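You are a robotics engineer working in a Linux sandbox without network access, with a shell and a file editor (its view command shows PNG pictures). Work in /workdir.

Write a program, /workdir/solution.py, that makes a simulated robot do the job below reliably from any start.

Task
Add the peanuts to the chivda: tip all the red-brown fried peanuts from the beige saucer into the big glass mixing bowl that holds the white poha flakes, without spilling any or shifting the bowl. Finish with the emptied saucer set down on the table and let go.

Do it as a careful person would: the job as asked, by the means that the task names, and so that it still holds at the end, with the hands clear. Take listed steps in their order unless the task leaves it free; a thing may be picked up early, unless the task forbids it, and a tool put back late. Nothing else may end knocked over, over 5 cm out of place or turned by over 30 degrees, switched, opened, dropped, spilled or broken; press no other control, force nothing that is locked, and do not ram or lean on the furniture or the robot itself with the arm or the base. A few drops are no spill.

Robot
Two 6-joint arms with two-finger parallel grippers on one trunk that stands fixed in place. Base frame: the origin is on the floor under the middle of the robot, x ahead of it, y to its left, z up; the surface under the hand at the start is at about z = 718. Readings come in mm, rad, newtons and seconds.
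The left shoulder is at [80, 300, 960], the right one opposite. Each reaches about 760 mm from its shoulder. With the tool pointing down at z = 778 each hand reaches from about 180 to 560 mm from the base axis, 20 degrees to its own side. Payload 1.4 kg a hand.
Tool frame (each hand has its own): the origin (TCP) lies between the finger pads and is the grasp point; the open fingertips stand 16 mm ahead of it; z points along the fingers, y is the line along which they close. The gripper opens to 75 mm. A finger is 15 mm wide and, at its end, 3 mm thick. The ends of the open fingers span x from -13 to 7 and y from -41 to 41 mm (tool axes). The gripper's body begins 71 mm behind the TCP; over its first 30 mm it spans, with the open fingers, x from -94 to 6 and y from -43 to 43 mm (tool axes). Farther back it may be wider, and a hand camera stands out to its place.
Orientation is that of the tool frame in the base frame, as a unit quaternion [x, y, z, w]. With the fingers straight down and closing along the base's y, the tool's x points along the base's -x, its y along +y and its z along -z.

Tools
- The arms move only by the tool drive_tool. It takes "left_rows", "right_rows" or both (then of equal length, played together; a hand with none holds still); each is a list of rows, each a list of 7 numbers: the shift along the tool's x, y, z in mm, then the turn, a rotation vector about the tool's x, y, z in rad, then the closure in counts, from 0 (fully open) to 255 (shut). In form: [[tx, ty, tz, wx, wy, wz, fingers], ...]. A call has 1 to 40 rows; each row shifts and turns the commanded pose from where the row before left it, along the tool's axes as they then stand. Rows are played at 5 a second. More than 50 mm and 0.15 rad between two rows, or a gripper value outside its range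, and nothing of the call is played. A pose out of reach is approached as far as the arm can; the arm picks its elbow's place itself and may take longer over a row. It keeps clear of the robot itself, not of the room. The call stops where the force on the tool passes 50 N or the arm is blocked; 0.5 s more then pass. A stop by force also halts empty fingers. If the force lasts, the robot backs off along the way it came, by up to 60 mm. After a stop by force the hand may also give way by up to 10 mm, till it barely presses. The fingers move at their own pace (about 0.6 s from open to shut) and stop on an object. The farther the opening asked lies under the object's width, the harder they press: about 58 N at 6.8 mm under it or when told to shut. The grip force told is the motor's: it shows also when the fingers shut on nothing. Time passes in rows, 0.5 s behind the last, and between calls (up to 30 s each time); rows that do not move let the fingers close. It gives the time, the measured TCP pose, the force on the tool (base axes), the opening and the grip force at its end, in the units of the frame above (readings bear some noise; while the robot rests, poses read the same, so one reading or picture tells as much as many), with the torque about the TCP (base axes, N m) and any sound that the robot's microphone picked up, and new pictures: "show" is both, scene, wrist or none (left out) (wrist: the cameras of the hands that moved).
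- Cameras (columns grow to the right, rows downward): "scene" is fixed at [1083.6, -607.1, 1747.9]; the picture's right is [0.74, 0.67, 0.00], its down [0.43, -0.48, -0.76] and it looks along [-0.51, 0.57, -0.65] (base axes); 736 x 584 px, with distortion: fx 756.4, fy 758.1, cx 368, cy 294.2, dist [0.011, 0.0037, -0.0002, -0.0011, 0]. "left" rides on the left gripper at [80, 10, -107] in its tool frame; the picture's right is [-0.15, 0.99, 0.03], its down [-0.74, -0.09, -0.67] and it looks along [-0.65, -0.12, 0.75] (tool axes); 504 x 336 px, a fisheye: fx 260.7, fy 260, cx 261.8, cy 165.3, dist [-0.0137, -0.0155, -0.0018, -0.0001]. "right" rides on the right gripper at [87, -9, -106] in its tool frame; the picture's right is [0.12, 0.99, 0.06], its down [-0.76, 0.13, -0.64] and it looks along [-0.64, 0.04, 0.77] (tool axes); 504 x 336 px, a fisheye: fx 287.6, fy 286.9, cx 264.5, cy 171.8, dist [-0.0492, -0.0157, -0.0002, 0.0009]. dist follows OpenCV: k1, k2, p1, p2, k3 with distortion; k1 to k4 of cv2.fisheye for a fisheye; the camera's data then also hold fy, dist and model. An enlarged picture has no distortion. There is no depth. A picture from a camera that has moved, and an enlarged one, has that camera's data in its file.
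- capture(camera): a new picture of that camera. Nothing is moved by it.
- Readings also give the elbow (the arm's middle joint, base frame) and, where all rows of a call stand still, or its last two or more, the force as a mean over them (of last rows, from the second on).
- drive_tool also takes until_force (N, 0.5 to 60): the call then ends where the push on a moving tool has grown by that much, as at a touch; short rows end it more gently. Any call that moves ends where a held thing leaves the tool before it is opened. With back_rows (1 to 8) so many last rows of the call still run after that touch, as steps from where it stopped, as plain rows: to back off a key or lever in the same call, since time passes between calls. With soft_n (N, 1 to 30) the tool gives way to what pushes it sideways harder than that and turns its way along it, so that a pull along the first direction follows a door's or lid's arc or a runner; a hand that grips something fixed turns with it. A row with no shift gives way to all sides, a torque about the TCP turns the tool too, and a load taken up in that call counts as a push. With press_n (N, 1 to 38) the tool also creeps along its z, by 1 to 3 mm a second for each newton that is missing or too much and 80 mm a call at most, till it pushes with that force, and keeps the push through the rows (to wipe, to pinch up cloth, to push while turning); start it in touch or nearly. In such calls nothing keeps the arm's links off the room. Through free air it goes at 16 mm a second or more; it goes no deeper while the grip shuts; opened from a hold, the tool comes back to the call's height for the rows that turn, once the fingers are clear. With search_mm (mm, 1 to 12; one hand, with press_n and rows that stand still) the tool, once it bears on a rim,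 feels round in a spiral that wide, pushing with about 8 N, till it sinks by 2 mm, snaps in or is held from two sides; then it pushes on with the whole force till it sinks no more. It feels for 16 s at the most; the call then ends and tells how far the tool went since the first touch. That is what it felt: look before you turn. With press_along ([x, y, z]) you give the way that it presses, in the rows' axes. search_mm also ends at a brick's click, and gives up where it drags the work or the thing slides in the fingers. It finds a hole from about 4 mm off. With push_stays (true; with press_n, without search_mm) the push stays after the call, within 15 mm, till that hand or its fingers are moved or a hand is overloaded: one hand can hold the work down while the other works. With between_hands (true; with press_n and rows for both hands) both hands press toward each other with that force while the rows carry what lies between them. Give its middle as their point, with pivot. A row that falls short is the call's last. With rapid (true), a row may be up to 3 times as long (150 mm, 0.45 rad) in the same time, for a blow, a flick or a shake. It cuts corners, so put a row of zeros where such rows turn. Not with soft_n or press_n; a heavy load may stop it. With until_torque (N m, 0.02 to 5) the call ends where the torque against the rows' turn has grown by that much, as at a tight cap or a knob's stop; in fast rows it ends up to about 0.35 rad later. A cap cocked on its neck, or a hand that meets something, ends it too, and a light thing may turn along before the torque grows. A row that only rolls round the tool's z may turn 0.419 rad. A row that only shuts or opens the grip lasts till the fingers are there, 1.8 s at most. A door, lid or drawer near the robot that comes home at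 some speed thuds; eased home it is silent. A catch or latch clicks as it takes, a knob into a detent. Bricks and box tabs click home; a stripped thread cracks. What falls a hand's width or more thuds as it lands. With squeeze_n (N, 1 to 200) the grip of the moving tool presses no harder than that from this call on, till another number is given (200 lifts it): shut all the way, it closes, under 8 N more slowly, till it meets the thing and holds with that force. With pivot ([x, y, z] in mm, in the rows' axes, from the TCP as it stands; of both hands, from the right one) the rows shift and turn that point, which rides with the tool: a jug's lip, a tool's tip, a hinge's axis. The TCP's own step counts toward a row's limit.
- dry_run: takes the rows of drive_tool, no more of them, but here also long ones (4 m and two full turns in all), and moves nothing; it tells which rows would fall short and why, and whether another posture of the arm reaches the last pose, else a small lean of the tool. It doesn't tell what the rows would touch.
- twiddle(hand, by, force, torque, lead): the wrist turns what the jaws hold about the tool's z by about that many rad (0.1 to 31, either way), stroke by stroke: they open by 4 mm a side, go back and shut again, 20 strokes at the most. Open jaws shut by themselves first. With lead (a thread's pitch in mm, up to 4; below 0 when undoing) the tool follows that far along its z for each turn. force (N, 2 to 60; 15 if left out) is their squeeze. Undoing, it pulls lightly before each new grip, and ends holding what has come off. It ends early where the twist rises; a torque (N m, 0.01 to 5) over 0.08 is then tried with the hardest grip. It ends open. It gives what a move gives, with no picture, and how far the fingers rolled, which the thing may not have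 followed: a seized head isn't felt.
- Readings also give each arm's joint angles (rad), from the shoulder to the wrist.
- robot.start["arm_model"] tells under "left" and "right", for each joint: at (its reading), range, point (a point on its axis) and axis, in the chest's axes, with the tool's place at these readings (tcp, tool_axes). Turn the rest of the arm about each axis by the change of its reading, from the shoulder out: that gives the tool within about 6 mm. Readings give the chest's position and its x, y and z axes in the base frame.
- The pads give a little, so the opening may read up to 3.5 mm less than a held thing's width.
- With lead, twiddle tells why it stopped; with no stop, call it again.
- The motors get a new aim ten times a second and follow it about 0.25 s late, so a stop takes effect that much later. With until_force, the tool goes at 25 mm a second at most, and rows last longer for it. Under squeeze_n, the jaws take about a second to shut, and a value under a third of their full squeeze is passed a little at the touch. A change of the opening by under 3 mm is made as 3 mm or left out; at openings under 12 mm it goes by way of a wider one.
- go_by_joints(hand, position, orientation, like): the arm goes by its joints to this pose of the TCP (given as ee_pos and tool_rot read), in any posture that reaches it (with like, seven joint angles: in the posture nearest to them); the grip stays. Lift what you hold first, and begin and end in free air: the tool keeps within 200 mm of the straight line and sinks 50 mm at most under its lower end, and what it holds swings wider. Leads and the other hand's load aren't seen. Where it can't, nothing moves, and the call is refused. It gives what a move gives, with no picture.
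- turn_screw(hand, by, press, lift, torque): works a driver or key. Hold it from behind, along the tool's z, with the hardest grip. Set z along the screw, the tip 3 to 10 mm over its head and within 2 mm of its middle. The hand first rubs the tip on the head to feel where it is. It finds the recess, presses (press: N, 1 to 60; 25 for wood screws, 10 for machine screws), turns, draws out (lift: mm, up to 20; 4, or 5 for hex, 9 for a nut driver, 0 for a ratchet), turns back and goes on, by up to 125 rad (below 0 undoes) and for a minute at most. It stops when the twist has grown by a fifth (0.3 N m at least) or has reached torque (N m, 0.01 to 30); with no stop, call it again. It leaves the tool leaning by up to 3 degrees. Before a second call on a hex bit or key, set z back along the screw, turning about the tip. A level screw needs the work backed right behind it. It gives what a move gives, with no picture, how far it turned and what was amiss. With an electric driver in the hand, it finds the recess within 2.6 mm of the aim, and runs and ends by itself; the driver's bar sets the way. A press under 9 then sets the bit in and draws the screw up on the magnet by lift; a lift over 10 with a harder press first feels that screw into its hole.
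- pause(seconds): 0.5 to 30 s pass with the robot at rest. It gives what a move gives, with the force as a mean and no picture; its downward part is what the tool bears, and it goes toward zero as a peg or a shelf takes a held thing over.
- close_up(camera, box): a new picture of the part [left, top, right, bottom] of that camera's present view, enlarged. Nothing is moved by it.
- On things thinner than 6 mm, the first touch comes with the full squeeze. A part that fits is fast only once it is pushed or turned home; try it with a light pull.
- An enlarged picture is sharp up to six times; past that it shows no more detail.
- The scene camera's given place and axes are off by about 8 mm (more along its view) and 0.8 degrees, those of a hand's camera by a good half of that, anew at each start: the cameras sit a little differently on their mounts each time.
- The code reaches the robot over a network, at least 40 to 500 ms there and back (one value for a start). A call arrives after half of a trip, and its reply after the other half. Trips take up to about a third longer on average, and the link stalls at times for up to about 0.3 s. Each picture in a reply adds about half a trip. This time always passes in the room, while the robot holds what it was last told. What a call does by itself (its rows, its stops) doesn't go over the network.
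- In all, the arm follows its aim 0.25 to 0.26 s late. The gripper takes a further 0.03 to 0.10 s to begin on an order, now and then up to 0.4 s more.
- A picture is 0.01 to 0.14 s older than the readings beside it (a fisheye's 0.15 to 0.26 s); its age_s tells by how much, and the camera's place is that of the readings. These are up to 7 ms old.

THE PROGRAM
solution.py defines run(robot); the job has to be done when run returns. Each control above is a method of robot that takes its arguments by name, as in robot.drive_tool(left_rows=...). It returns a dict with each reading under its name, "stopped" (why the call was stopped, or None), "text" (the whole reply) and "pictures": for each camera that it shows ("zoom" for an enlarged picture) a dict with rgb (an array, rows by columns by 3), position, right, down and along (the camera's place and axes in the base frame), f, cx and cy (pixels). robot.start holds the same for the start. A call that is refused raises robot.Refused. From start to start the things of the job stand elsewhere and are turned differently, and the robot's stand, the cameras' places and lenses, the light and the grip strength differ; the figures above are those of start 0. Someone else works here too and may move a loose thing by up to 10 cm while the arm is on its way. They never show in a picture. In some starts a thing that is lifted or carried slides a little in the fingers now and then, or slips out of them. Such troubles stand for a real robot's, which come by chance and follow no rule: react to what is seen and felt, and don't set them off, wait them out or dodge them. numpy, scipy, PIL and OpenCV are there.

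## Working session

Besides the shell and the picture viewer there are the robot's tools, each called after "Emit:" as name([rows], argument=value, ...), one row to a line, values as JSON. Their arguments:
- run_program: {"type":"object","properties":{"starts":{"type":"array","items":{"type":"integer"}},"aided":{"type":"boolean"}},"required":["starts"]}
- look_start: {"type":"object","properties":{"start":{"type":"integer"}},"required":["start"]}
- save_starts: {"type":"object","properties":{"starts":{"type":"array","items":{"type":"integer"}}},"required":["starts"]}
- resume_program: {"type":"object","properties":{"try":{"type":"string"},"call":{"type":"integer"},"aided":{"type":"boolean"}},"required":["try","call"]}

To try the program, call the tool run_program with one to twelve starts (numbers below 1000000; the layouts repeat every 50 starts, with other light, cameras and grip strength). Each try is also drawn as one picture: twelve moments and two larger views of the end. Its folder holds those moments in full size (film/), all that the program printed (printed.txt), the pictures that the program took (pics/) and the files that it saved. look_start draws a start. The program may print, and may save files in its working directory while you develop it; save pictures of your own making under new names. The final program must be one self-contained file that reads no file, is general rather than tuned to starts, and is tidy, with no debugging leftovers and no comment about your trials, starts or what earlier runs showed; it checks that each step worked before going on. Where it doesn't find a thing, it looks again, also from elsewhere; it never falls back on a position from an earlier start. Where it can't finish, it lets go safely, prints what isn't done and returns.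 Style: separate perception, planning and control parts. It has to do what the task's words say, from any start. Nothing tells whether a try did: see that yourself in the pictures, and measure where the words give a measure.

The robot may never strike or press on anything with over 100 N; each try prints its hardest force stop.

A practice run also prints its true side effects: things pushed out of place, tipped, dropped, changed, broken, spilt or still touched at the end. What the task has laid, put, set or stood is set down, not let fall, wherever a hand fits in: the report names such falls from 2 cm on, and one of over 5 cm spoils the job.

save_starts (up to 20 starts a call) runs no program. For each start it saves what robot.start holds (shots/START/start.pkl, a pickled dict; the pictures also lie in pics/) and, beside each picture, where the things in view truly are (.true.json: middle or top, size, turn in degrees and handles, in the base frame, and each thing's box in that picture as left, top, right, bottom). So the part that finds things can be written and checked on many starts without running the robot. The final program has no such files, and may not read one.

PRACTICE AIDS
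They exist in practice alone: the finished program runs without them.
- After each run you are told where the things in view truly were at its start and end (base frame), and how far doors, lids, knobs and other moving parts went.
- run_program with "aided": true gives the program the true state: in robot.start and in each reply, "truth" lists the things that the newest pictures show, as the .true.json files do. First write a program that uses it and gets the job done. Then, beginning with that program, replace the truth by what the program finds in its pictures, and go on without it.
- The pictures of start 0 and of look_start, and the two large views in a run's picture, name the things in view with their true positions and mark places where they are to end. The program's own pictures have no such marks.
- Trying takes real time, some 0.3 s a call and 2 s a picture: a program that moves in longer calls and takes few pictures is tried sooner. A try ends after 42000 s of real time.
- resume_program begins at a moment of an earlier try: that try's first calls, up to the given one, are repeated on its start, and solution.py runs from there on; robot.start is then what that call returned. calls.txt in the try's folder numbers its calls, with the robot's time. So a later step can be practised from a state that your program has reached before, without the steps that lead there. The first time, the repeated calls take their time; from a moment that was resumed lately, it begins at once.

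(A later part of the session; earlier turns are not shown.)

```bash
cd /workdir && wc -l src/* && cat src/a_head.py src/b_see.py
```

```text
  178 src/a_head.py
  232 src/b_see.py
  120 src/c_belief.py
  221 src/d_plan.py
  751 total
"""Tips the peanuts from the beige saucer into the glass bowl and sets the saucer down again.

Perception traces the rims of both vessels and fuses them into one belief, which also calibrates
the arm and the cameras. Planning picks a hand, a grip on the saucer's wall and a tipping motion.
Control plays these motions on the soft joints. The job at the end ties the parts together.
Lengths are in mm and angles in rad; a pose is a pair (position, rotation matrix).
"""
from collections import namedtuple
from copy import copy

import cv2
import numpy as np
from scipy import fft
from scipy.ndimage import gaussian_filter1d, map_coordinates, maximum_filter
from scipy.optimize import least_squares
from scipy.spatial.transform import Rotation

# ======================================================================================
# Geometry
# ======================================================================================

DEG = np.pi / 180
UP = np.array([0.0, 0.0, 1.0])

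Circle = namedtuple("Circle", "centre normal radius")


class Unfinished(Exception):
    """The job cannot go on; the message says why."""


def norm(v):
    return np.linalg.norm(v, axis=-1)


def unit(v):
    return v / np.maximum(norm(v), 1e-12)[..., None]


def wrap(angle):
    return (angle + np.pi) % (2 * np.pi) - np.pi


def heading(angle):
    return np.stack([np.cos(angle), np.sin(angle), np.zeros_like(angle)], -1)


def bearing(v):
    return np.arctan2(v[..., 1], v[..., 0])


def turn(rotvec):
    return Rotation.from_rotvec(rotvec).as_matrix()


def rotvec_of(matrix):
    return Rotation.from_matrix(matrix).as_rotvec()


def about(axis, angle):
    """Rotation matrices about the coordinate axis 0, 1 or 2."""
    i, j = (axis + 1) % 3, (axis + 2) % 3
    m = np.zeros(np.shape(angle) + (3, 3))
    m[..., axis, axis] = 1
    m[..., i, i] = m[..., j, j] = np.cos(angle)
    m[..., j, i] = np.sin(angle)
    m[..., i, j] = -m[..., j, i]
    return m


def turn_onto(a, b):
    """The least rotation that takes the unit vector a to b."""
    axis = np.cross(a, b)
    return turn(unit(axis) * np.arctan2(norm(axis), a @ b))


def plane_axes(normal):
    first = unit(np.cross(normal, np.eye(3)[np.argmin(abs(normal))]))
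    return first, np.cross(normal, first)


def circle_points(circle, count=120):
    a, b = plane_axes(circle.normal)
    t = np.arange(count)[:, None] * 2 * np.pi / count
    return circle.centre + circle.radius * (np.cos(t) * a + np.sin(t) * b)


def placed(pose, points):
    """Points given in the frame of a pose (or of many poses), in the base frame."""
    return pose[0][..., None, :] + points @ np.swapaxes(pose[1], -1, -2)


def segment_gap(points, a, b):
    """Distance of points from the line segment between a and b."""
    along = np.sum((points - a) * (b - a), -1) / np.sum((b - a) ** 2, -1)
    return norm(points - a - np.clip(along, 0, 1)[..., None] * (b - a))


def straight(start, end, count=20):
    """Poses along the straight way between two poses."""
    t = np.linspace(0, 1, count)[:, None]
    return start[0] + t * (end[0] - start[0]), turn(t * rotvec_of(end[1] @ start[1].T)) @ start[1]


def ramp(value, low, high):
    return np.clip((value - low) / (high - low), 0, 1)


class Chain:
    """Kinematics of one arm. Its joints are: yaw, shoulder, elbow, wrist pitch, wrist bend, roll."""

    SHOULDER, UPPER, FORE, KINK, NECK = 20.0, 264.0, 252.25, 0.2402, 74.0
    HAND = np.array([44.0, 0.0, 166.3])
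    MOVING = [0, 1, 3, 4, 5, 6]

    def __init__(self, name, start):
        model = start["arm_model"][name]
        self.outward = 1 if name == "left" else -1
        self.base = np.add(start["chest position"], [*model["point"][0][:2], model["point"][1][2]])
        self.zero, self.tilt = np.zeros(6), np.eye(3)
        ends = np.array([self.joints(q) for q in np.transpose(model["range"])])
        self.low, self.high = ends.min(0) + 0.07, ends.max(0) - 0.07
        self.low[2] = self.KINK + 0.15

    def corrected(self, zero, shift, tilt):
        """This arm with errors of its joints' zeros and of its foot's place."""
        chain = copy(self)
        chain.zero, chain.base, chain.tilt = zero, self.base + shift, turn([*tilt, 0])
        return chain

    def joints(self, reading):
        s = -self.outward
        return (np.array(reading, float)[self.MOVING] - [0, 0, 0, 0, np.pi / 2, 0]) * [s, 1, 1, 1, s, s]

    def links(self, q):
        """Shoulder, elbow, end of the forearm and middle of the wrist."""
        q = q + self.zero
        out = heading(q[..., 0])
        points = [self.SHOULDER * out]
        for length, lean in ((self.UPPER, q[..., 1]), (self.FORE, q[..., 1] + q[..., 2] - self.KINK),
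                             (self.NECK, q[..., 1:4].sum(-1))):
            points.append(points[-1] + length * (np.sin(lean)[..., None] * out + np.cos(lean)[..., None] * UP))
        return self.base + np.stack(points, -2) @ self.tilt.T

    def pose(self, q):
        a = q + self.zero
        rot = (self.tilt @ about(2, a[..., 0]) @ about(1, a[..., 1:4].sum(-1))
               @ about(0, a[..., 4]) @ about(2, a[..., 5]))
        return self.links(q)[..., 3, :] + rot @ self.HAND, rot

    def solve(self, pose):
        """Joints for a pose. Beyond the reach the elbow comes out past its limit."""
        wrist = (pose[0] - pose[1] @ self.HAND - self.base) @ self.tilt
        yaw = bearing(wrist)
        m = about(2, -yaw) @ self.tilt.T @ pose[1]
        lean = wrap(np.arctan2(m[..., 0, 2], m[..., 2, 2]) - np.pi / 2) + np.pi / 2
        out = norm(wrist[..., :2]) - self.SHOULDER - self.NECK * np.sin(lean)
        rise = wrist[..., 2] - self.NECK * np.cos(lean)
        cos = (out ** 2 + rise ** 2 - self.UPPER ** 2 - self.FORE ** 2) / (2 * self.UPPER * self.FORE)
        fold = np.arccos(np.clip(cos, -1, 1)) - np.maximum(cos - 1, 0)
        shoulder = np.arctan2(out, rise) - np.arctan2(self.FORE * np.sin(fold), self.UPPER + self.FORE * np.cos(fold))
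        elbow = fold + self.KINK
        bend, roll = -np.arcsin(np.clip(m[..., 1, 2], -1, 1)), np.arctan2(m[..., 1, 0], m[..., 1, 1])
        return np.stack([yaw, shoulder, elbow, lean - shoulder - elbow, bend, roll], -1) - self.zero

    def margin(self, q):
        """How far the tightest joint is from its limit."""
        return np.minimum(q - self.low, self.high - q).min(-1)

    def levers(self, q, point):
        """Torque (N m) on each joint from a weight of 1 N at a point of the tool frame."""
        def height(q):
            position, rot = self.pose(q)
            return (position + rot @ point)[..., 2]

        return height(q)[..., None] - height(q[..., None, :] + np.eye(6) / 1000)


# ======================================================================================
# Perception
# ======================================================================================

SAUCER, BOWL = "saucer", "bowl"
HANDS = ("left", "right")
USUAL_TABLE = 785.0
USUAL_RADIUS = {SAUCER: 71.0, BOWL: 85.5}    # the bowl's is that of the middle of its rim's bead
HEIGHT = {SAUCER: 0.38, BOWL: 1.26}          # of the rim over the table, in radii (the bowl is on a board)
BEAD = 0.038                                 # half the thickness of the bowl's rim, in radii

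# A traced rim: its circle, the parameters of that, rays to its edge (camera axes), the share of the whole
# rim that was found, and the share of its visible part.
Sighting = namedtuple("Sighting", "circle x rays share clarity")


class View:
    """A picture with its camera."""

    def __init__(self, picture):
        self.rgb = cv2.GaussianBlur(np.asarray(picture["rgb"], np.float32), (0, 0), 0.6)
        self.hidden = np.zeros(self.rgb.shape[:2], np.uint8)
        self.position = np.array(picture["position"], float)
        self.rot = turn(rotvec_of(np.column_stack([picture[axis] for axis in ("right", "down", "along")])))
        self.focal = np.array([picture["f"], picture.get("fy", picture["f"])], float)
        self.middle = np.array([picture["cx"], picture["cy"]], float)
        self.fisheye = picture.get("model") == "fisheye"
        self.dist = np.array(picture.get("dist", np.zeros(5)), float)

    def seen_from(self, position, rot):
        view = copy(self)
        view.position, view.rot = position, rot
        return view

    def project(self, points):
        """Pixels of the points, and which of them lie in the picture."""
        x, y, z = np.moveaxis((points - self.position) @ self.rot, -1, 0)
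        off = np.hypot(x, y) + 1e-9
        angle = np.arctan2(off, z)
        if self.fisheye:
            scale = angle * np.polyval([*self.dist[3::-1], 1], np.minimum(angle, 1.3) ** 2) / off
            x, y = x * scale, y * scale
        else:
            k1, k2, p1, p2, k3 = self.dist
            x, y = x / np.maximum(z, 1), y / np.maximum(z, 1)
            r2 = np.minimum(x * x + y * y, 1)
            scale = 1 + r2 * (k1 + r2 * (k2 + r2 * k3))
            x, y = (x * scale + 2 * p1 * x * y + p2 * (r2 + 2 * x * x),
                    y * scale + 2 * p2 * x * y + p1 * (r2 + 2 * y * y))
        pixels = np.clip(np.stack([x, y], -1) * self.focal + self.middle, -5000, 5000).astype(np.float32)
        inside = np.all((pixels > 1) & (pixels < np.array(self.rgb.shape[1::-1]) - 2), -1) & (angle < 1.05)
        return pixels, inside

    def outline(self, points):
        """Mask of the pixels that the convex hull of the points covers."""
        hull = cv2.convexHull(self.project(points)[0].round().astype(np.int32))
        return cv2.fillConvexPoly(np.zeros_like(self.hidden), hull, 1)

    def without(self, points):
        """This view, less what the body with these corners hides."""
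        view = copy(self)
        view.hidden = self.hidden | self.outline(points)
        return view

    def colours(self, points):
        """Colours at a grid of points, and which of them can be seen."""
        pixels, inside = self.project(points)
        return (cv2.remap(self.rgb, pixels, None, cv2.INTER_LINEAR, borderMode=cv2.BORDER_REPLICATE),
                inside & (cv2.remap(self.hidden, pixels, None, cv2.INTER_NEAREST) == 0))


def without_fingers(view, tool, opening):
    corners = np.array([[x, opening / 2 + y, z] for z, xs, ys in ((15, (-12, 7), (-1, 4)), (-71, (-45, 7), (-1, 30)))
                        for x in xs for y in ys])
    return view.without(placed(tool, corners)).without(placed(tool, corners * [1, -1, 1]))


def tones(rgb):
    """Log brightness and warmth. Their differences depend little on exposure and colour cast."""
    log = np.log(rgb + 12)
    return log.mean(-1), log[..., 0] - log[..., 2]


def likeness(view, kind, circle):
    """How well the colours inside, on and outside a circle fit this vessel's rim, from 0 to 1."""
    shares = (0.84, 0.9, 0.95, 0.975, 1.0, 1.025, 1.05, 1.15, 1.25)
    spokes = circle_points(circle, 72) - circle.centre
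    rgb, seen = view.colours(circle.centre + np.multiply.outer(shares, spokes))
    if seen[4].mean() < 0.3:
        return 0.0
    light, warm = tones(rgb[:, seen[4]])
    inner, on, outer = warm[:2].mean(0), warm[2:7].min(0), warm[7:].mean(0)
    if kind == SAUCER:
        # A beige wall: somewhat warmer than the table around it, and no darker.
        return (ramp(np.percentile(inner - outer, 35), 0.03, 0.14) * ramp(np.median(inner - outer), 0.8, 0.55)
                * ramp(np.median(light[:2] - light[7:]), -0.25, 0.05))
    # A colourless rim, through which and around which the wooden board shows.
    return ramp(np.percentile(inner - on, 60), 0.03, 0.15) * ramp(np.percentile(outer - on, 75), 0.03, 0.15)


def ring_scores(rgb, seen, radii):
    """For each radius and centre in a top view: how much of that ring runs along edges."""
    tensor = sum(((cv2.Scharr(a, -1, 1, 0) + 1j * cv2.Scharr(a, -1, 0, 1)) / 32) ** 2 for a in tones(rgb))
    real, imag, size = (cv2.GaussianBlur(a, (0, 0), 1.0) for a in (tensor.real, tensor.imag, abs(tensor)))
    field = ((real + 1j * imag) / (size + 0.04 ** 2) * seen).astype(np.complex64)
    pad = int(max(radii)) + 3
    shape = [fft.next_fast_len(n + 2 * pad) for n in field.shape]
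    spectrum = fft.fft2(field, shape)
    grid = np.arange(-pad, pad + 1)
    grid = grid[None] + 1j * grid[:, None]
    scores = []
    for radius in radii:
        weight = np.clip(1 - abs(abs(grid) - radius), 0, 1)
        kernel = (weight / weight.sum() * np.exp(-2j * np.angle(grid))).astype(np.complex64)
        full = fft.ifft2(spectrum * fft.fft2(kernel, shape)).real
        scores.append(full[pad:pad + field.shape[0], pad:pad + field.shape[1]])
    return np.array(scores)


def find_rings(view, kind, guess, span, cell=2.5):
    """Level circles within span of a guessed one that may be this vessel's rim, the likeliest first."""
    radii = guess.radius * np.arange(0.79, 1.25, 0.03)
    grid = np.arange(-span - 1.5 * guess.radius, span + 1.5 * guess.radius, cell)
    points = guess.centre + np.stack(np.broadcast_arrays(grid[None], grid[:, None], 0), -1)
    rgb, seen = view.colours(points)
    if seen.sum() < 400:
        return []
    rows, columns = np.flatnonzero(seen.any(1)), np.flatnonzero(seen.any(0))
    part = np.s_[max(rows[0] - 15, 0):rows[-1] + 15, max(columns[0] - 15, 0):columns[-1] + 15]
    scores = ring_scores(rgb[part], seen[part], radii / cell)
    peaks = np.argwhere((scores == maximum_filter(scores, (3, 5, 5))) & (scores > 0.2))
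    found = []
    for i, y, x in peaks[np.argsort(-scores[tuple(peaks.T)])][:150]:
        circle = Circle(points[part][y, x], UP, radii[i])
        found.append((scores[i, y, x] * likeness(view, kind, circle), circle))
    return [circle for score, circle in sorted(found, key=lambda item: -item[0]) if score > 0.18][:5]


def rim_response(kind, rgb, step, radius, grain):
    """How much each sample of colour profiles that run outward across a rim looks like that rim."""
    def smoothed(a, width, order=0):
        return gaussian_filter1d(a, width / step, axis=1, order=order, mode="nearest")

    def shifted(a, distance):
        return a[:, np.clip(np.arange(a.shape[1]) + int(round(distance / step)), 0, a.shape[1] - 1)]

    change = smoothed(rgb, grain, order=1) * (2.5 * grain / step) / (smoothed(rgb, 4 * grain) + 12)
    light, warm = change.mean(-1), change[..., 0] - change[..., 2]
    if kind == SAUCER:
        edge = np.maximum(np.maximum(-light, 0.5 * light) - 2 * warm, 0)
        return edge / (edge + 0.5)
    edge = np.hypot(light, warm)
    edge = edge / (edge + 0.25)
    half = BEAD * radius
    warmth = smoothed(tones(rgb)[1], 0.4 * half)
    dip = (shifted(warmth, 1.8 * half) + shifted(warmth, -1.8 * half)) / 2 - warmth
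    return 0.6 * np.sqrt(shifted(edge, half) * shifted(edge, -half)) + 0.4 * np.tanh(dip / 0.25)


def rim_misses(rays, origin, circle):
    """Angle by which each ray from the origin passes outside a circle."""
    centre, normal, radius = circle.centre - origin, circle.normal, circle.radius
    height, slant = centre @ normal, rays @ normal
    offset = height * rays - slant[:, None] * centre
    outward = unit(offset)
    gradient = height * outward - (outward @ centre + radius * np.sign(slant))[:, None] * normal
    return (norm(offset) - radius * abs(slant)) / norm(gradient)


def circles_near(guess, lean):
    """The family of circles around a guess, by five parameters of about unit size."""
    a, b = plane_axes(guess.normal)
    return lambda x: Circle(guess.centre + 25 * x[:3], unit(guess.normal + lean * (x[3] * a + x[4] * b)), guess.radius)


def trace_rim(view, kind, family, x, reach):
    """Fits a circle of a family to the rim in a picture, beginning at x, within about reach of it."""
    first = family(x)
    grain = max(0.6, 0.7 * norm(first.centre - view.position) / view.focal[0])
    tolerance = max(1.0, grain) * (1.0 if kind == SAUCER else 1.3)
    step = 0.25
    for width in np.geomspace(reach, 2.5, 4 if reach < 15 else 6):
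        points = circle_points(family(x)) - view.position
        across = unit(np.cross(np.roll(points, -1, 0) - np.roll(points, 1, 0), points))
        across *= np.sign(np.sum(across * (points - points.mean(0))))
        offsets = np.arange(-width - 8, width + 8, step)
        samples = points[:, None] + offsets[:, None] * across[:, None]
        rgb, seen = view.colours(samples + view.position)
        visible = seen[:, len(offsets) // 2]
        response = rim_response(kind, rgb, step, first.radius, grain) * seen
        nearness = (1 - 0.3 * (offsets / width) ** 2) * (abs(offsets) <= width)
        best = np.arange(len(points)), np.argmax(gaussian_filter1d(response, 1.0, axis=0, mode="wrap") * nearness, 1)
        clear = (response[best] > 0.27) & visible
        if clear.sum() < 20:
            return Sighting(first, x, np.zeros((0, 3)), 0.0, 0.0)
        rays, ranges = unit(samples[best][clear]), norm(points[clear])
        weights = ranges / max(0.6 * tolerance, width / 4)
        x = least_squares(lambda x: np.r_[np.arcsinh(rim_misses(rays, view.position, family(x)) * weights), x],
                          x, max_nfev=25).x
    good = abs(rim_misses(rays, view.position, family(x))) * ranges < tolerance
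    return Sighting(family(x), x, rays[good] @ view.rot, good.sum() / len(points), good.sum() / visible.sum())


def search_rim(view, kind, guess, span, lean):
    """Sightings of a vessel within span of a guess, the best first. The camera may be off by about lean."""
    found = []
    tips = [(0, 0), (1, 0), (-1, 0), (0, 1), (0, -1)] if lean > 0.05 else [(0, 0)]
    for tip in tips:
        error = turn([tip[0] * lean, tip[1] * lean, 0])
        for ring in find_rings(view.seen_from(view.position, error @ view.rot), kind, guess, span):
            ring = Circle(view.position + (ring.centre - view.position) @ error, UP @ error, ring.radius)
            sighting = trace_rim(view, kind, circles_near(ring, lean), np.zeros(5), 9)
            like = likeness(view, kind, sighting.circle)
            if sighting.share > 0.45 and sighting.clarity > 0.65 and like > 0.4:
                found.append((sighting.share * sighting.clarity * like, sighting))
        if any(score > 0.7 for score, _ in found):
            break
    return [sighting for _, sighting in sorted(found, key=lambda item: -item[0])]


def peanut_area(view, saucer):
    """Area (mm2) of the patches inside the saucer's rim that are much redder than the rest of it."""
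    inside = (view.outline(circle_points(saucer._replace(radius=0.9 * saucer.radius))) > 0) & (view.hidden == 0)
    if inside.sum() < 500:
        return None
    log = np.log(cv2.GaussianBlur(view.rgb, (0, 0), 1.2) + 12)
    redness = log[..., 0] - log[..., 1]
    patches = (inside & (redness > np.percentile(redness[inside], 30) + 0.2)).astype(np.uint8)
    patches = cv2.morphologyEx(patches, cv2.MORPH_OPEN, np.ones((5, 5), np.uint8))
    return patches.sum() * (norm(saucer.centre - view.position) / view.focal[0]) ** 2
```

```bash
cd /workdir && cat src/c_belief.py src/d_plan.py
```

```text
class Belief:
    """Kalman filter over both rims (x, y, z, radius) and the errors of the cameras and the arms."""

    SCENE_ERRORS = [10.0] * 3 + [0.7 * DEG] * 3
    ARM_ERRORS = {"zero": np.array([1, 1.2, 1.5, 3, 3, 3]) * DEG, "shift": [8.0, 5.0, 5.0], "tilt": [0.8 * DEG] * 2,
                  "camera": [3.5] * 3 + [0.35 * DEG] * 3, "play": np.array([0.25, 0.2, 0.25, 0.35, 0.35, 0.35]) * DEG}
    EDGE_ERROR = 3.0        # of one traced point; generous, since neighbours err alike
    GATE = 35.0

    def __init__(self, chains):
        self.chains, self.known = chains, set()
        blocks = {SAUCER: [1e3, 1e3, 3, 2.5], BOWL: [1e3, 1e3, 9, 3], "scene": self.SCENE_ERRORS}
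        blocks.update({(hand, part): sigma for hand in HANDS for part, sigma in self.ARM_ERRORS.items()})
        ends = np.cumsum([len(sigma) for sigma in blocks.values()])
        self.at = {key: np.arange(end - len(sigma), end) for (key, sigma), end in zip(blocks.items(), ends)}
        self.x, table = np.zeros(ends[-1]), np.zeros(ends[-1])
        for kind, radius in USUAL_RADIUS.items():
            self.x[self.at[kind][2:]] = USUAL_TABLE + HEIGHT[kind] * radius, radius
            table[self.at[kind][2]] = 35.0
        scale = 0.06 * self.x
        self.cov = np.diag(np.concatenate(list(blocks.values())) ** 2) + np.outer(scale, scale) + np.outer(table, table)

    def circle(self, kind, x=None):
        state = (self.x if x is None else x)[self.at[kind]]
        return Circle(state[:3], UP, state[3])

    def table(self):
        saucer = self.circle(SAUCER)
        return saucer.centre[2] - HEIGHT[SAUCER] * saucer.radius

    def chain(self, hand, x=None):
        """The arm as it truly stands for given joint readings."""
        zero, play, shift, tilt = ((self.x if x is None else x)[self.at[hand, part]]
                                   for part in ("zero", "play", "shift", "tilt"))
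        return self.chains[hand].corrected(zero + play, shift, tilt)

    def view(self, shot, x=None):
        """A shot's view from where its camera truly is."""
        x = self.x if x is None else x
        position, rot = shot.view.position, shot.view.rot
        if shot.camera == "scene":
            error = x[self.at["scene"]]
            return shot.view.seen_from(position + error[:3], turn(error[3:]) @ rot)
        error = x[self.at[shot.camera, "camera"]]
        read, true = self.chains[shot.camera].pose(shot.joints), self.chain(shot.camera, x).pose(shot.joints)
        return shot.view.seen_from(true[0] + true[1] @ ((position - read[0]) @ read[1] + error[:3]),
                                   true[1] @ turn(error[3:]) @ read[1].T @ rot)

    def arm_moved(self, hand, change):
        """The play in the joints is taken up anew as they turn."""
        play = self.at[hand, "play"]
        keep = np.ones(len(self.x))
        keep[play] = 0.8 * np.exp(-norm(change) / 0.5)
        self.x, self.cov = self.x * keep, self.cov * np.outer(keep, keep)
        self.cov[play, play] += (1 - keep[play] ** 2) * self.ARM_ERRORS["play"] ** 2

    def fused(self, kind, shot, sighting, drift):
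        """(surprise, state, covariance) after a sighting, if the vessel may have moved by about drift."""
        place = self.at[kind][:2]
        keys = ["scene"] if shot.camera == "scene" else [(shot.camera, part) for part in self.ARM_ERRORS]
        used = np.concatenate([self.at[key] for key in [kind] + keys])
        cov, x = self.cov.copy(), self.x.copy()
        cov[place, place] += drift ** 2
        if drift:
            x[place] = sighting.circle.centre[:2]
        weight = norm(sighting.circle.centre) / self.EDGE_ERROR

        def misses(x):
            view = self.view(shot, x)
            return rim_misses(sighting.rays @ view.rot.T, view.position, self.circle(kind, x)) * weight

        view = self.view(shot)
        weight = norm(sighting.circle.centre - view.position) / self.EDGE_ERROR
        own = rim_misses(sighting.rays @ view.rot.T, view.position, sighting.circle) * weight
        for _ in range(4):
            error = misses(x)
            jacobian = np.zeros((len(error), len(x)))
            jacobian[:, used] = np.transpose([misses(x + step) - error for step in np.eye(len(x))[used] / 1e4]) * 1e4
            inverse = np.linalg.inv(jacobian @ cov @ jacobian.T + np.eye(len(error)))
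            news = jacobian @ (x - self.x) - error
            gain = cov @ jacobian.T @ inverse
            x = self.x + gain @ news
        rest = np.eye(len(x)) - gain @ jacobian
        return news @ inverse @ news - own @ own, x, rest @ cov @ rest.T + gain @ gain.T

    def absorb(self, kind, shot, sighting):
        """Takes in a sighting if it fits the vessel, where it was or moved along the table."""
        surprise, x, cov = self.fused(kind, shot, sighting, 60.0)
        if kind in self.known:
            still = self.fused(kind, shot, sighting, 0.0)
            if still[0] < surprise + 12:
                surprise, x, cov = still
        reach = min(norm((self.circle(kind, x).centre - chain.base)[:2]) for chain in self.chains.values())
        if not (surprise < self.GATE and reach < 950):
            return False
        self.x, self.cov = x, cov
        self.known.add(kind)
        return True

    def locate(self, kind, shot):
        """Looks for a standing vessel in a shot. Tells whether it was seen."""
        view, guess = self.view(shot), self.circle(kind)
        lean = 0.015
        if shot.camera != "scene":
            wrist = self.at[shot.camera, "zero"][3:]
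            lean = 0.03 + np.sqrt(self.cov[wrist, wrist].mean())
            sightings = search_rim(view, kind, guess, 1200, lean)
        else:
            sightings = [trace_rim(view, kind, circles_near(guess, lean), np.zeros(5), 9)]
            if sightings[0].clarity < 0.9 or sightings[0].share < 0.45:
                sightings += search_rim(view, kind, guess, 160, lean)
            sightings = [s for s in sightings if s.share > 0.3 and s.clarity > 0.65]
            sightings.sort(key=lambda s: -s.share * s.clarity ** 2)
        return any(self.absorb(kind, shot, sighting) for sighting in sightings)


Shot = namedtuple("Shot", "camera view joints")


# ======================================================================================
# Planning
# ======================================================================================

WALL = 47 * DEG     # slope of the saucer's wall
BITE = 4.0          # how far past the saucer's edge the TCP goes
NEAR = 28.0         # how far back from the grip the fingers are lined up with the wall
HOVER = (50.0, 35.0)                                # how far back and up from the grip the approach begins
CAMERA = np.array([83.0, 0.0, -106.0])              # about where a hand's camera sits, in the tool frame
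FREE_SIGHT = unit(np.array([-0.47, 0.0, 0.88]))     # and where it looks past the fingers

# Balls (x, y, z, radius) in the tool frame that cover the fingers, gripper, wrist and camera.
HAND_BALLS = np.array([
    [-3, 0, 8, 11], [-12, 0, -18, 20], [-16, 0, -48, 26], [-48, 0, -55, 24], [-78, 0, -70, 22],
    [-6, 34, -84, 17], [-6, -34, -84, 17], [-82, 34, -84, 17], [-82, -34, -84, 17], [-6, 0, -84, 17],
    [-44, 30, -84, 20], [-44, -30, -84, 20], [-44, 0, -125, 34], [-44, 0, -166, 45],
    [20, 0, -130, 10], [55, 0, -123, 10], [92, 0, -116, 26]], float)

# The tipping motion: tilt of the saucer, height of its lip over the bowl's rim, how far the lip stays
# short of the bowl's middle along the pouring direction, and how much it matters that it is there.
TILTS = np.arange(0, 130, 10) * DEG
LIP_HEIGHT = np.interp(TILTS / DEG, [0, 20, 40, 60, 90, 120], [64, 42, 24, 12, 6, 12])
LIP_BACK = np.interp(TILTS / DEG, [0, 20, 40, 60, 120], [-30, -10, 10, 16, 5])
LIP_WEIGHT = np.interp(TILTS / DEG, [0, 20, 50], [0.02, 0.1, 1.0])

Hold = namedtuple("Hold", "side centre rot")           # the saucer's pose in the tool frame
Pour = namedtuple("Pour", "cost directions shorts lips")
Grip = namedtuple("Grip", "cost heading")


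def usual_hold(side, radius):
    """The saucer pinched by its wall, with the camera to the left (side 1) or right (side -1).

    The saucer's frame lies in the middle of its rim, with x away from the fingers and z up.
    """
    z = np.array([np.cos(WALL), 0, -np.sin(WALL)])
    x = np.array([0.0, side, 0])
    rot = np.array([x, np.cross(z, x), z])
    return Hold(side, rot @ [radius, 0, 0] - [0, 0, BITE], rot)


def tool_pose(hold, centre, rot):
    """The tool pose that puts a held saucer at this centre and rotation."""
    tool = rot @ hold.rot.T
    return centre - tool @ hold.centre, tool


def backed_off(pose, back, rise=0.0):
    return pose[0] - back * pose[1][..., 2] + rise * UP, pose[1]


def bowl_gap(points, bowl):
    """Distance of points from the bowl's wall and from the board under it."""
    flat = np.stack([norm((points - bowl.centre)[..., :2]) - bowl.radius, points[..., 2] - bowl.centre[2]], -1)
    wall = segment_gap(flat, np.zeros(2), np.array([-0.2, -0.8]) * bowl.radius)
    return np.minimum(wall - BEAD * bowl.radius, flat[..., 1] + bowl.radius)


def saucer_shell(radius):
    """Points on the saucer's outside, in its own frame."""
    return np.concatenate([circle_points(Circle(-depth * radius * UP, UP, share * radius), 24)
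                           for share, depth in ((1, 0), (0.84, 0.19), (0.66, 0.38))])


def shortfall(value, wanted, scale):
    return (np.maximum(wanted - value, 0) / scale) ** 2


def strain(chain, q):
    """Cost of postures near the joints' limits or near a stretched elbow."""
    return shortfall(chain.margin(q), 0.18, 0.04) + shortfall(q[..., 2] - chain.KINK, 0.5, 0.25)


def pour_poses(side, radius, bowl, stage, direction, short, lip):
    """Saucer poses (centre, rotation) at stages of the tipping, which may lie between those of TILTS.

    It pours along direction, displaced by short, over the point of its rim that is lip away from the fingers.
    """
    tilt, height, back = (np.interp(stage, np.arange(len(TILTS)), table) for table in (TILTS, LIP_HEIGHT, LIP_BACK))
    tipped = about(2, direction) @ about(1, tilt)
    aim = bowl.centre + short + height[..., None] * UP - back[..., None] * heading(direction)
    return aim - radius * tipped[..., 0], tipped @ about(2, side * (lip - np.pi))


def cheapest_path(costs, axes):
    """Cheapest run through a grid of costs for each stage, where a step costs its squared length on the axes."""
    totals = [costs[0]]
    for cost in costs[1:]:
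        total = totals[-1]
        for i, axis in enumerate(axes):
            total = np.moveaxis((np.moveaxis(total, i, -1)[..., None, :] + (axis[:, None] - axis) ** 2).min(-1), -1, i)
        totals.append(total + cost)
    path, steps = [], 0
    for total in totals[::-1]:
        path.insert(0, np.unravel_index(np.argmin(total + steps), total.shape))
        steps = sum((grid - grid[path[0]]) ** 2 for grid in np.meshgrid(*axes, indexing="ij"))
    return totals[-1].min(), np.array(path)


def plan_pour(chain, hold, radius, bowl):
    """The best way to tip the saucer sideways over the bowl, with the hand clear of it and on its near side."""
    outward = bearing(bowl.centre - chain.base)
    directions = outward + hold.side * np.arange(48, 160, 8) * DEG
    shorts = np.array([0.0, 8, 16, 24, 33, 44, 56, 70, 90])
    lips = np.arange(76, 150, 8) * DEG
    stage, direction, short, lip = np.ix_(np.arange(len(TILTS)), directions, shorts, lips)
    centre, rot = pour_poses(hold.side, radius, bowl, stage, direction, -short[..., None] * heading(outward), lip)
    tool = tool_pose(hold, centre, rot)
    balls = placed(tool, HAND_BALLS[:, :3])
    hand_gap = (bowl_gap(balls, bowl) - HAND_BALLS[:, 3]).min(-1)
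    saucer_gap = bowl_gap(placed((centre, rot[..., :1, :, :]), saucer_shell(radius)), bowl).min(-1)
    sideways = abs((balls - bowl.centre) @ heading(outward + np.pi / 2)).max(-1)
    costs = (strain(chain, chain.solve(tool)) + shortfall(hand_gap, 30, 6) + shortfall(saucer_gap, 18, 4)
             + LIP_WEIGHT[stage] * (short / 14) ** 2 + shortfall(-sideways, -110, 35)
             + shortfall(lip, 100 * DEG, 40 * DEG))
    cost, path = cheapest_path(costs, [directions / (22 * DEG), shorts / 28, lips / (22 * DEG)])
    return Pour(cost, directions[path[:, 0]], -shorts[path[:, 1], None] * heading(outward), lips[path[:, 2]])


def pour_path(pour, hold, radius, bowl, stages):
    """Tool poses at the given stages of a planned pour."""
    def at(values):
        return np.interp(stages, np.arange(len(TILTS)), gaussian_filter1d(values, 0.6, mode="nearest"))

    short = np.stack([at(column) for column in pour.shorts.T], -1)
    return tool_pose(hold, *pour_poses(hold.side, radius, bowl, stages, at(pour.directions), short, at(pour.lips)))


def trunk_gap(chain, q):
    """Distance of the hand from its own upper arm and from the beam that carries the arms."""
    balls = placed(chain.pose(q), HAND_BALLS[:, :3])
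    beam = norm(np.maximum(abs(balls - [30, 0, chain.base[2] - 110]) - [100, abs(chain.base[1]) + 100, 45], 0))
    links = chain.links(q)
    own = segment_gap(balls, links[..., :1, :] - 40 * UP, links[..., 1:2, :]) - 45
    return (np.minimum(beam, own) - HAND_BALLS[:, 3]).min(-1)


def headroom(chain, q, table, bowl):
    """How far the hand is above the low things on the table, the bowl and the tall things behind that."""
    balls = placed(chain.pose(q), HAND_BALLS[:, :3])
    offset = balls - bowl.centre
    tops = table + 40 + ramp(norm(offset[..., :2]), bowl.radius + 110, bowl.radius + 50) * (bowl.centre[2] - table - 30)
    tops = np.maximum(tops, table + 230 * ramp(offset @ heading(bearing(bowl.centre - chain.base)), -110, -30))
    return (balls[..., 2] - HAND_BALLS[:, 3] - tops).min(-1)


def plan_grip(chain, hold, saucer):
    """The best heading from which to pinch the saucer's wall."""
    swing = np.arange(-40, 135, 5) * DEG
    headings = bearing(saucer.centre - chain.base) + hold.side * swing
    grip = tool_pose(hold, saucer.centre, about(2, headings))
    cost = ((swing - 15 * DEG) / (40 * DEG)) ** 2
    for back, rise in ((0, 0), (NEAR, 0), HOVER, (0, 80)):
        q = chain.solve(backed_off(grip, back, rise))
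        cost = cost + strain(chain, q) + shortfall(trunk_gap(chain, q), 50, 10)
    return Grip(cost.min(), headings[cost.argmin()])


def plan_look(chain, target, table, bowl, roll=0.0):
    """Joints at which the hand's camera looks down at a point, past the fingers."""
    lean, distance = (a.ravel() for a in np.meshgrid(np.arange(110, 215, 5) * DEG, np.arange(230, 500, 20)))
    rot = about(2, bearing(target - chain.base)) @ about(1, lean) @ about(2, roll)
    sight = rot @ FREE_SIGHT
    q = chain.solve((target - rot @ CAMERA - distance[:, None] * sight, rot))
    cost = (strain(chain, q) + shortfall(trunk_gap(chain, q), 70, 10) + shortfall(headroom(chain, q, table, bowl), 65, 8)
            + ((distance - 250) / 100) ** 2 + shortfall(-sight[:, 2], 0.9, 0.15))
    return q[cost.argmin()]


def plan_travel(chain, start, end, table, bowl):
    """A joint path for the empty hand, arched as far as needed to clear what stands on the table."""
    t = np.linspace(0, 1, 30)[:, None]
    position, rot = chain.pose(start + t * (end - start))
    arches = np.array([0.0, 25, 50, 80, 120])
    paths = chain.solve((position + arches[:, None, None] * np.sin(np.pi * t) * UP, rot))
    paths = np.clip(paths, chain.low, chain.high)
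    costs = shortfall(headroom(chain, paths, table, bowl), 45, 15) + shortfall(trunk_gap(chain, paths), 50, 10)
    return paths[np.argmin(costs.sum(1) + arches / 10)]


def rest_posture(yaw):
    """Folded up, with the hand high and pointing down."""
    return np.array([yaw, -0.1, 1.45, 1.3, 0.0, 0.0])


def plan_parking(chain, targets, other_base, camera):
    """A rest posture that leaves the other arm its way to the targets and the fixed camera its view."""
    yaws = np.arange(-20, 85, 10) * DEG
    q = np.array([rest_posture(chain.outward * yaw) for yaw in yaws])
    points = np.concatenate([chain.links(q)[:, 1:], placed(chain.pose(q), HAND_BALLS[[0, -1], :3])], 1)
    cost = (yaws / (60 * DEG)) ** 2
    for target in targets:
        cost += shortfall(segment_gap(points[..., :2], other_base[:2], target[:2]).min(1), 300, 25)
        cost += shortfall(segment_gap(points, camera, target).min(1), 170, 60)
    return q[cost.argmin()]


def plan_carry(chain, hold, start, end):
    """Tool poses that take the level saucer between two poses, moving sideways only at the greater height."""
    t = np.linspace(0, 1, 40)
    first, last = start[0] - chain.base, end[0] - chain.base
    rising = last[2] > first[2]
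    upward = np.sin(np.pi / 2 * ramp(t, 0, 0.5)) if rising else 1 - np.sin(np.pi / 2 * ramp(t, 1, 0.5))
    onward = (1 - np.cos(np.pi * (ramp(t, 0.1, 1) if rising else ramp(t, 0, 0.9)))) / 2
    reach = norm(first[:2]) + onward * (norm(last[:2]) - norm(first[:2]))
    centre = reach[:, None] * heading(bearing(first) + onward * wrap(bearing(last) - bearing(first)))
    centre[:, 2] = first[2] + upward * (last[2] - first[2])
    return tool_pose(hold, chain.base + centre, turn(onward[:, None] * rotvec_of(end[1] @ start[1].T)) @ start[1])


def choose_hand(chains, saucer, bowl):
    """(cost, hand, side) of the best way to do the job with any of these arms."""
    options = []
    for hand, chain in chains.items():
        for side in (1, -1):
            hold = usual_hold(side, saucer.radius)
            cost = plan_grip(chain, hold, saucer).cost + plan_pour(chain, hold, saucer.radius, bowl).cost
            options.append((cost, hand, side))
    return min(options)
```

```bash
cd /workdir && cat dev/base.py && cat tmp/common.py && cat tmp/show.py && ls tmp runs
```

```text
import numpy as np, cv2, pickle
from scipy.spatial.transform import Rotation as Rot
UP=np.array([0,0,1.])
def unit(v): return np.asarray(v,float)/np.linalg.norm(v)
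def rv(v): return Rot.from_rotvec(v).as_matrix()
def logr(R): return Rot.from_matrix(R).as_rotvec()
def heading(a): return np.array([np.cos(a),np.sin(a),0.])
def grasp_R(az,pitch,side):
    e=heading(az); z=np.cos(pitch)*e-np.sin(pitch)*UP
    x=side*np.cross(UP,e)
    return np.column_stack([x,np.cross(z,x),z])
LOG=[]
class Hand:
    def __init__(s,robot,name):
        s.robot=robot;s.name=name;s.grip=0;s.read(robot.start);s.cp=s.p.copy();s.cR=s.R.copy()
    def read(s,r):
        s.r=r;n=s.name
        s.p=np.array(r[n+'_ee_pos'],float);s.R=Rot.from_quat(r[n+'_tool_rot']).as_matrix()
        s.f=np.array(r[n+'_contact_force']);s.open=r[n+'_opening'];s.q=np.array(r[n+'_joint angles'])
    def path(s,poses,step=30,turn=.12,grip=None,hold=0,**kw):
        rows=[];p,R=s.cp,s.cR
        if grip is not None: s.grip=grip
        for P,Q in poses:
            w=logr(R.T@Q);n=max(1,int(np.ceil(max(np.linalg.norm(P-p)/step,np.linalg.norm(w)/turn))))
            d=(P-p)/n
            for i in range(n):
                rows.append([*map(float,R.T@d),*map(float,w/n),float(s.grip)]);R=R@rv(w/n)
            p=np.array(P,float)
        rows+=[[0,0,0,0,0,0,float(s.grip)]]*hold
        for i in range(0,len(rows),40):
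            k=dict(kw)
            if i+40<len(rows): k.pop('show',None)
            r=s.robot.drive_tool(**{s.name+'_rows':rows[i:i+40]},**k);s.read(r)
            if r['stopped']: print('STOPPED',r['stopped']);break
        s.cp,s.cR=p,R
        LOG.append(dict(r=r,cp=p,cR=R,hand=s.name))
        return r
    def say(s,t=''):
        tr={x['name']:x for x in s.r.get('truth',[])}.get('saucer of fried peanuts',{})
        print(t,'t',s.r['t'],'dp',(s.p-s.cp).round(1),'dw',np.degrees(logr(s.R@s.cR.T)).round(1),'f',s.f,'open',s.open,s.r[s.name+'_gripper_force'],'q',s.q.round(2),tr.get('centre'),tr.get('tilt'))
def counts(mm): return 255*(1-mm/75)
def dump(): pickle.dump(LOG,open('log.pkl','wb'))
import pickle,json,numpy as np,cv2,glob,os
def load(s):
    st=pickle.load(open(f'/workdir/shots/{s}/start.pkl','rb'))
    T={}
    for c in ['left','right','scene']:
        for t in json.load(open(f'/workdir/shots/{s}/pics/000_{c}.true.json'))['things']:
            if c!='scene': t.pop('box',None)
            n=t['name']
            if n in T and np.linalg.norm(np.array(T[n]['centre'])-t['centre'])>5: n+='2'
            T[n]=t
    return st,T
def allshots(): return sorted(int(x) for x in os.listdir('/workdir/shots'))
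SA='saucer of fried peanuts';BO='glass mixing bowl'
def grid(ims,n):
    while len(ims)%n: ims.append(np.zeros_like(ims[0]))
    return np.vstack([np.hstack(ims[i:i+n]) for i in range(0,len(ims),n)])
import sys,glob;sys.path.insert(0,'/workdir/tmp')
from common import *
n=int(sys.argv[1]);w=int(sys.argv[2]);fs=sys.argv[3:]
ims=[]
for f in fs:
    i=cv2.imread(f)
    if not ims: h=int(w*i.shape[0]/i.shape[1])
    i=cv2.resize(i,(w,h),interpolation=cv2.INTER_AREA); cv2.putText(i,'/'.join(x for x in f.split('/')[-3:] if x not in('pics','film'))[:-4],(3,14),0,.45,(0,255,255),1);ims.append(i)
cv2.imwrite(os.environ.get('O','/workdir/tmp/m0.png'),grid(ims,n))
runs:
004_start0
004_start4
005_start11
006_start0
006_start23
007_start0
007_start11
007_start20
007_start39
008_start23
009_start23

tmp:
a1.py
a2.py
a3.py
a4.py
a5.py
a6.py
cal.pkl
cands.pkl
common.py
m0.png
m1.png
mont.py
p1.py
show.py
```

View /workdir/start0/pics/000_scene.png

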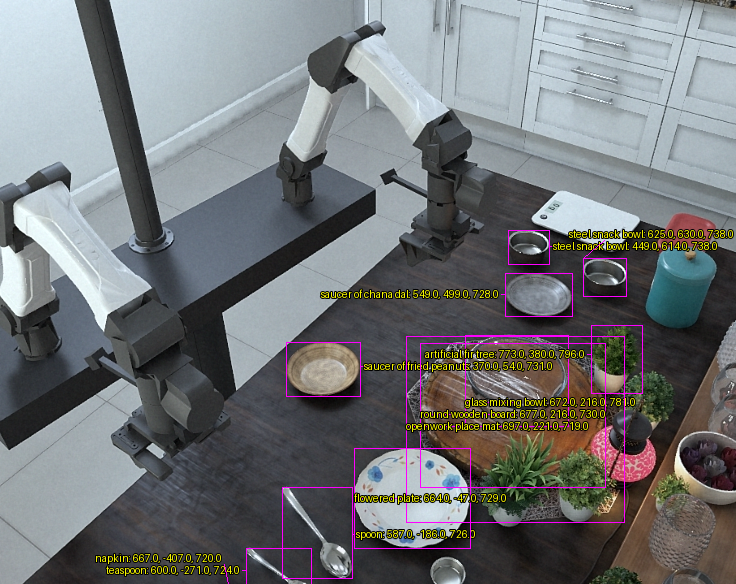

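```bash
cd /workdir && ls runs/006_start23/pics runs/007_start39/pics | head -70; python3 tmp/show.py 3 504 start0/pics/000_left.png shots/5/pics/000_right.png $(ls runs/006_start23/pics/*left.png runs/006_start23/pics/*right.png 2>/dev/null | sed -n 2,8p)
```

```text
runs/006_start23/pics:
000_left.json
000_left.png
000_right.json
000_right.png
000_scene.json
000_scene.png
003_left.json
003_left.png
005_left.json
005_left.png
006_left.json
006_left.png
007_left.json
007_left.png
008_left.json
008_left.png
010_zoom.json
010_zoom.png
013_left.json
013_left.png
014_left.json
014_left.png
016_zoom.json
016_zoom.png
017_left.json
017_left.png
019_zoom.json
019_zoom.png
020_left.json
020_left.png
021_left.json
021_left.png
023_left.json
023_left.png
024_zoom.json
024_zoom.png
025_left.json
025_left.png
027_left.json
027_left.png
028_zoom.json
028_zoom.png
029_left.json
029_left.png
031_left.json
031_left.png
032_left.json
032_left.png
034_zoom.json
034_zoom.png
039_left.json
039_left.png
039_scene.json
039_scene.png

runs/007_start39/pics:
000_left.json
000_left.png
000_right.json
000_right.png
000_scene.json
000_scene.png
005_right.json
005_right.png
006_right.json
006_right.png
008_right.json
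008_right.png
009_right.json
```

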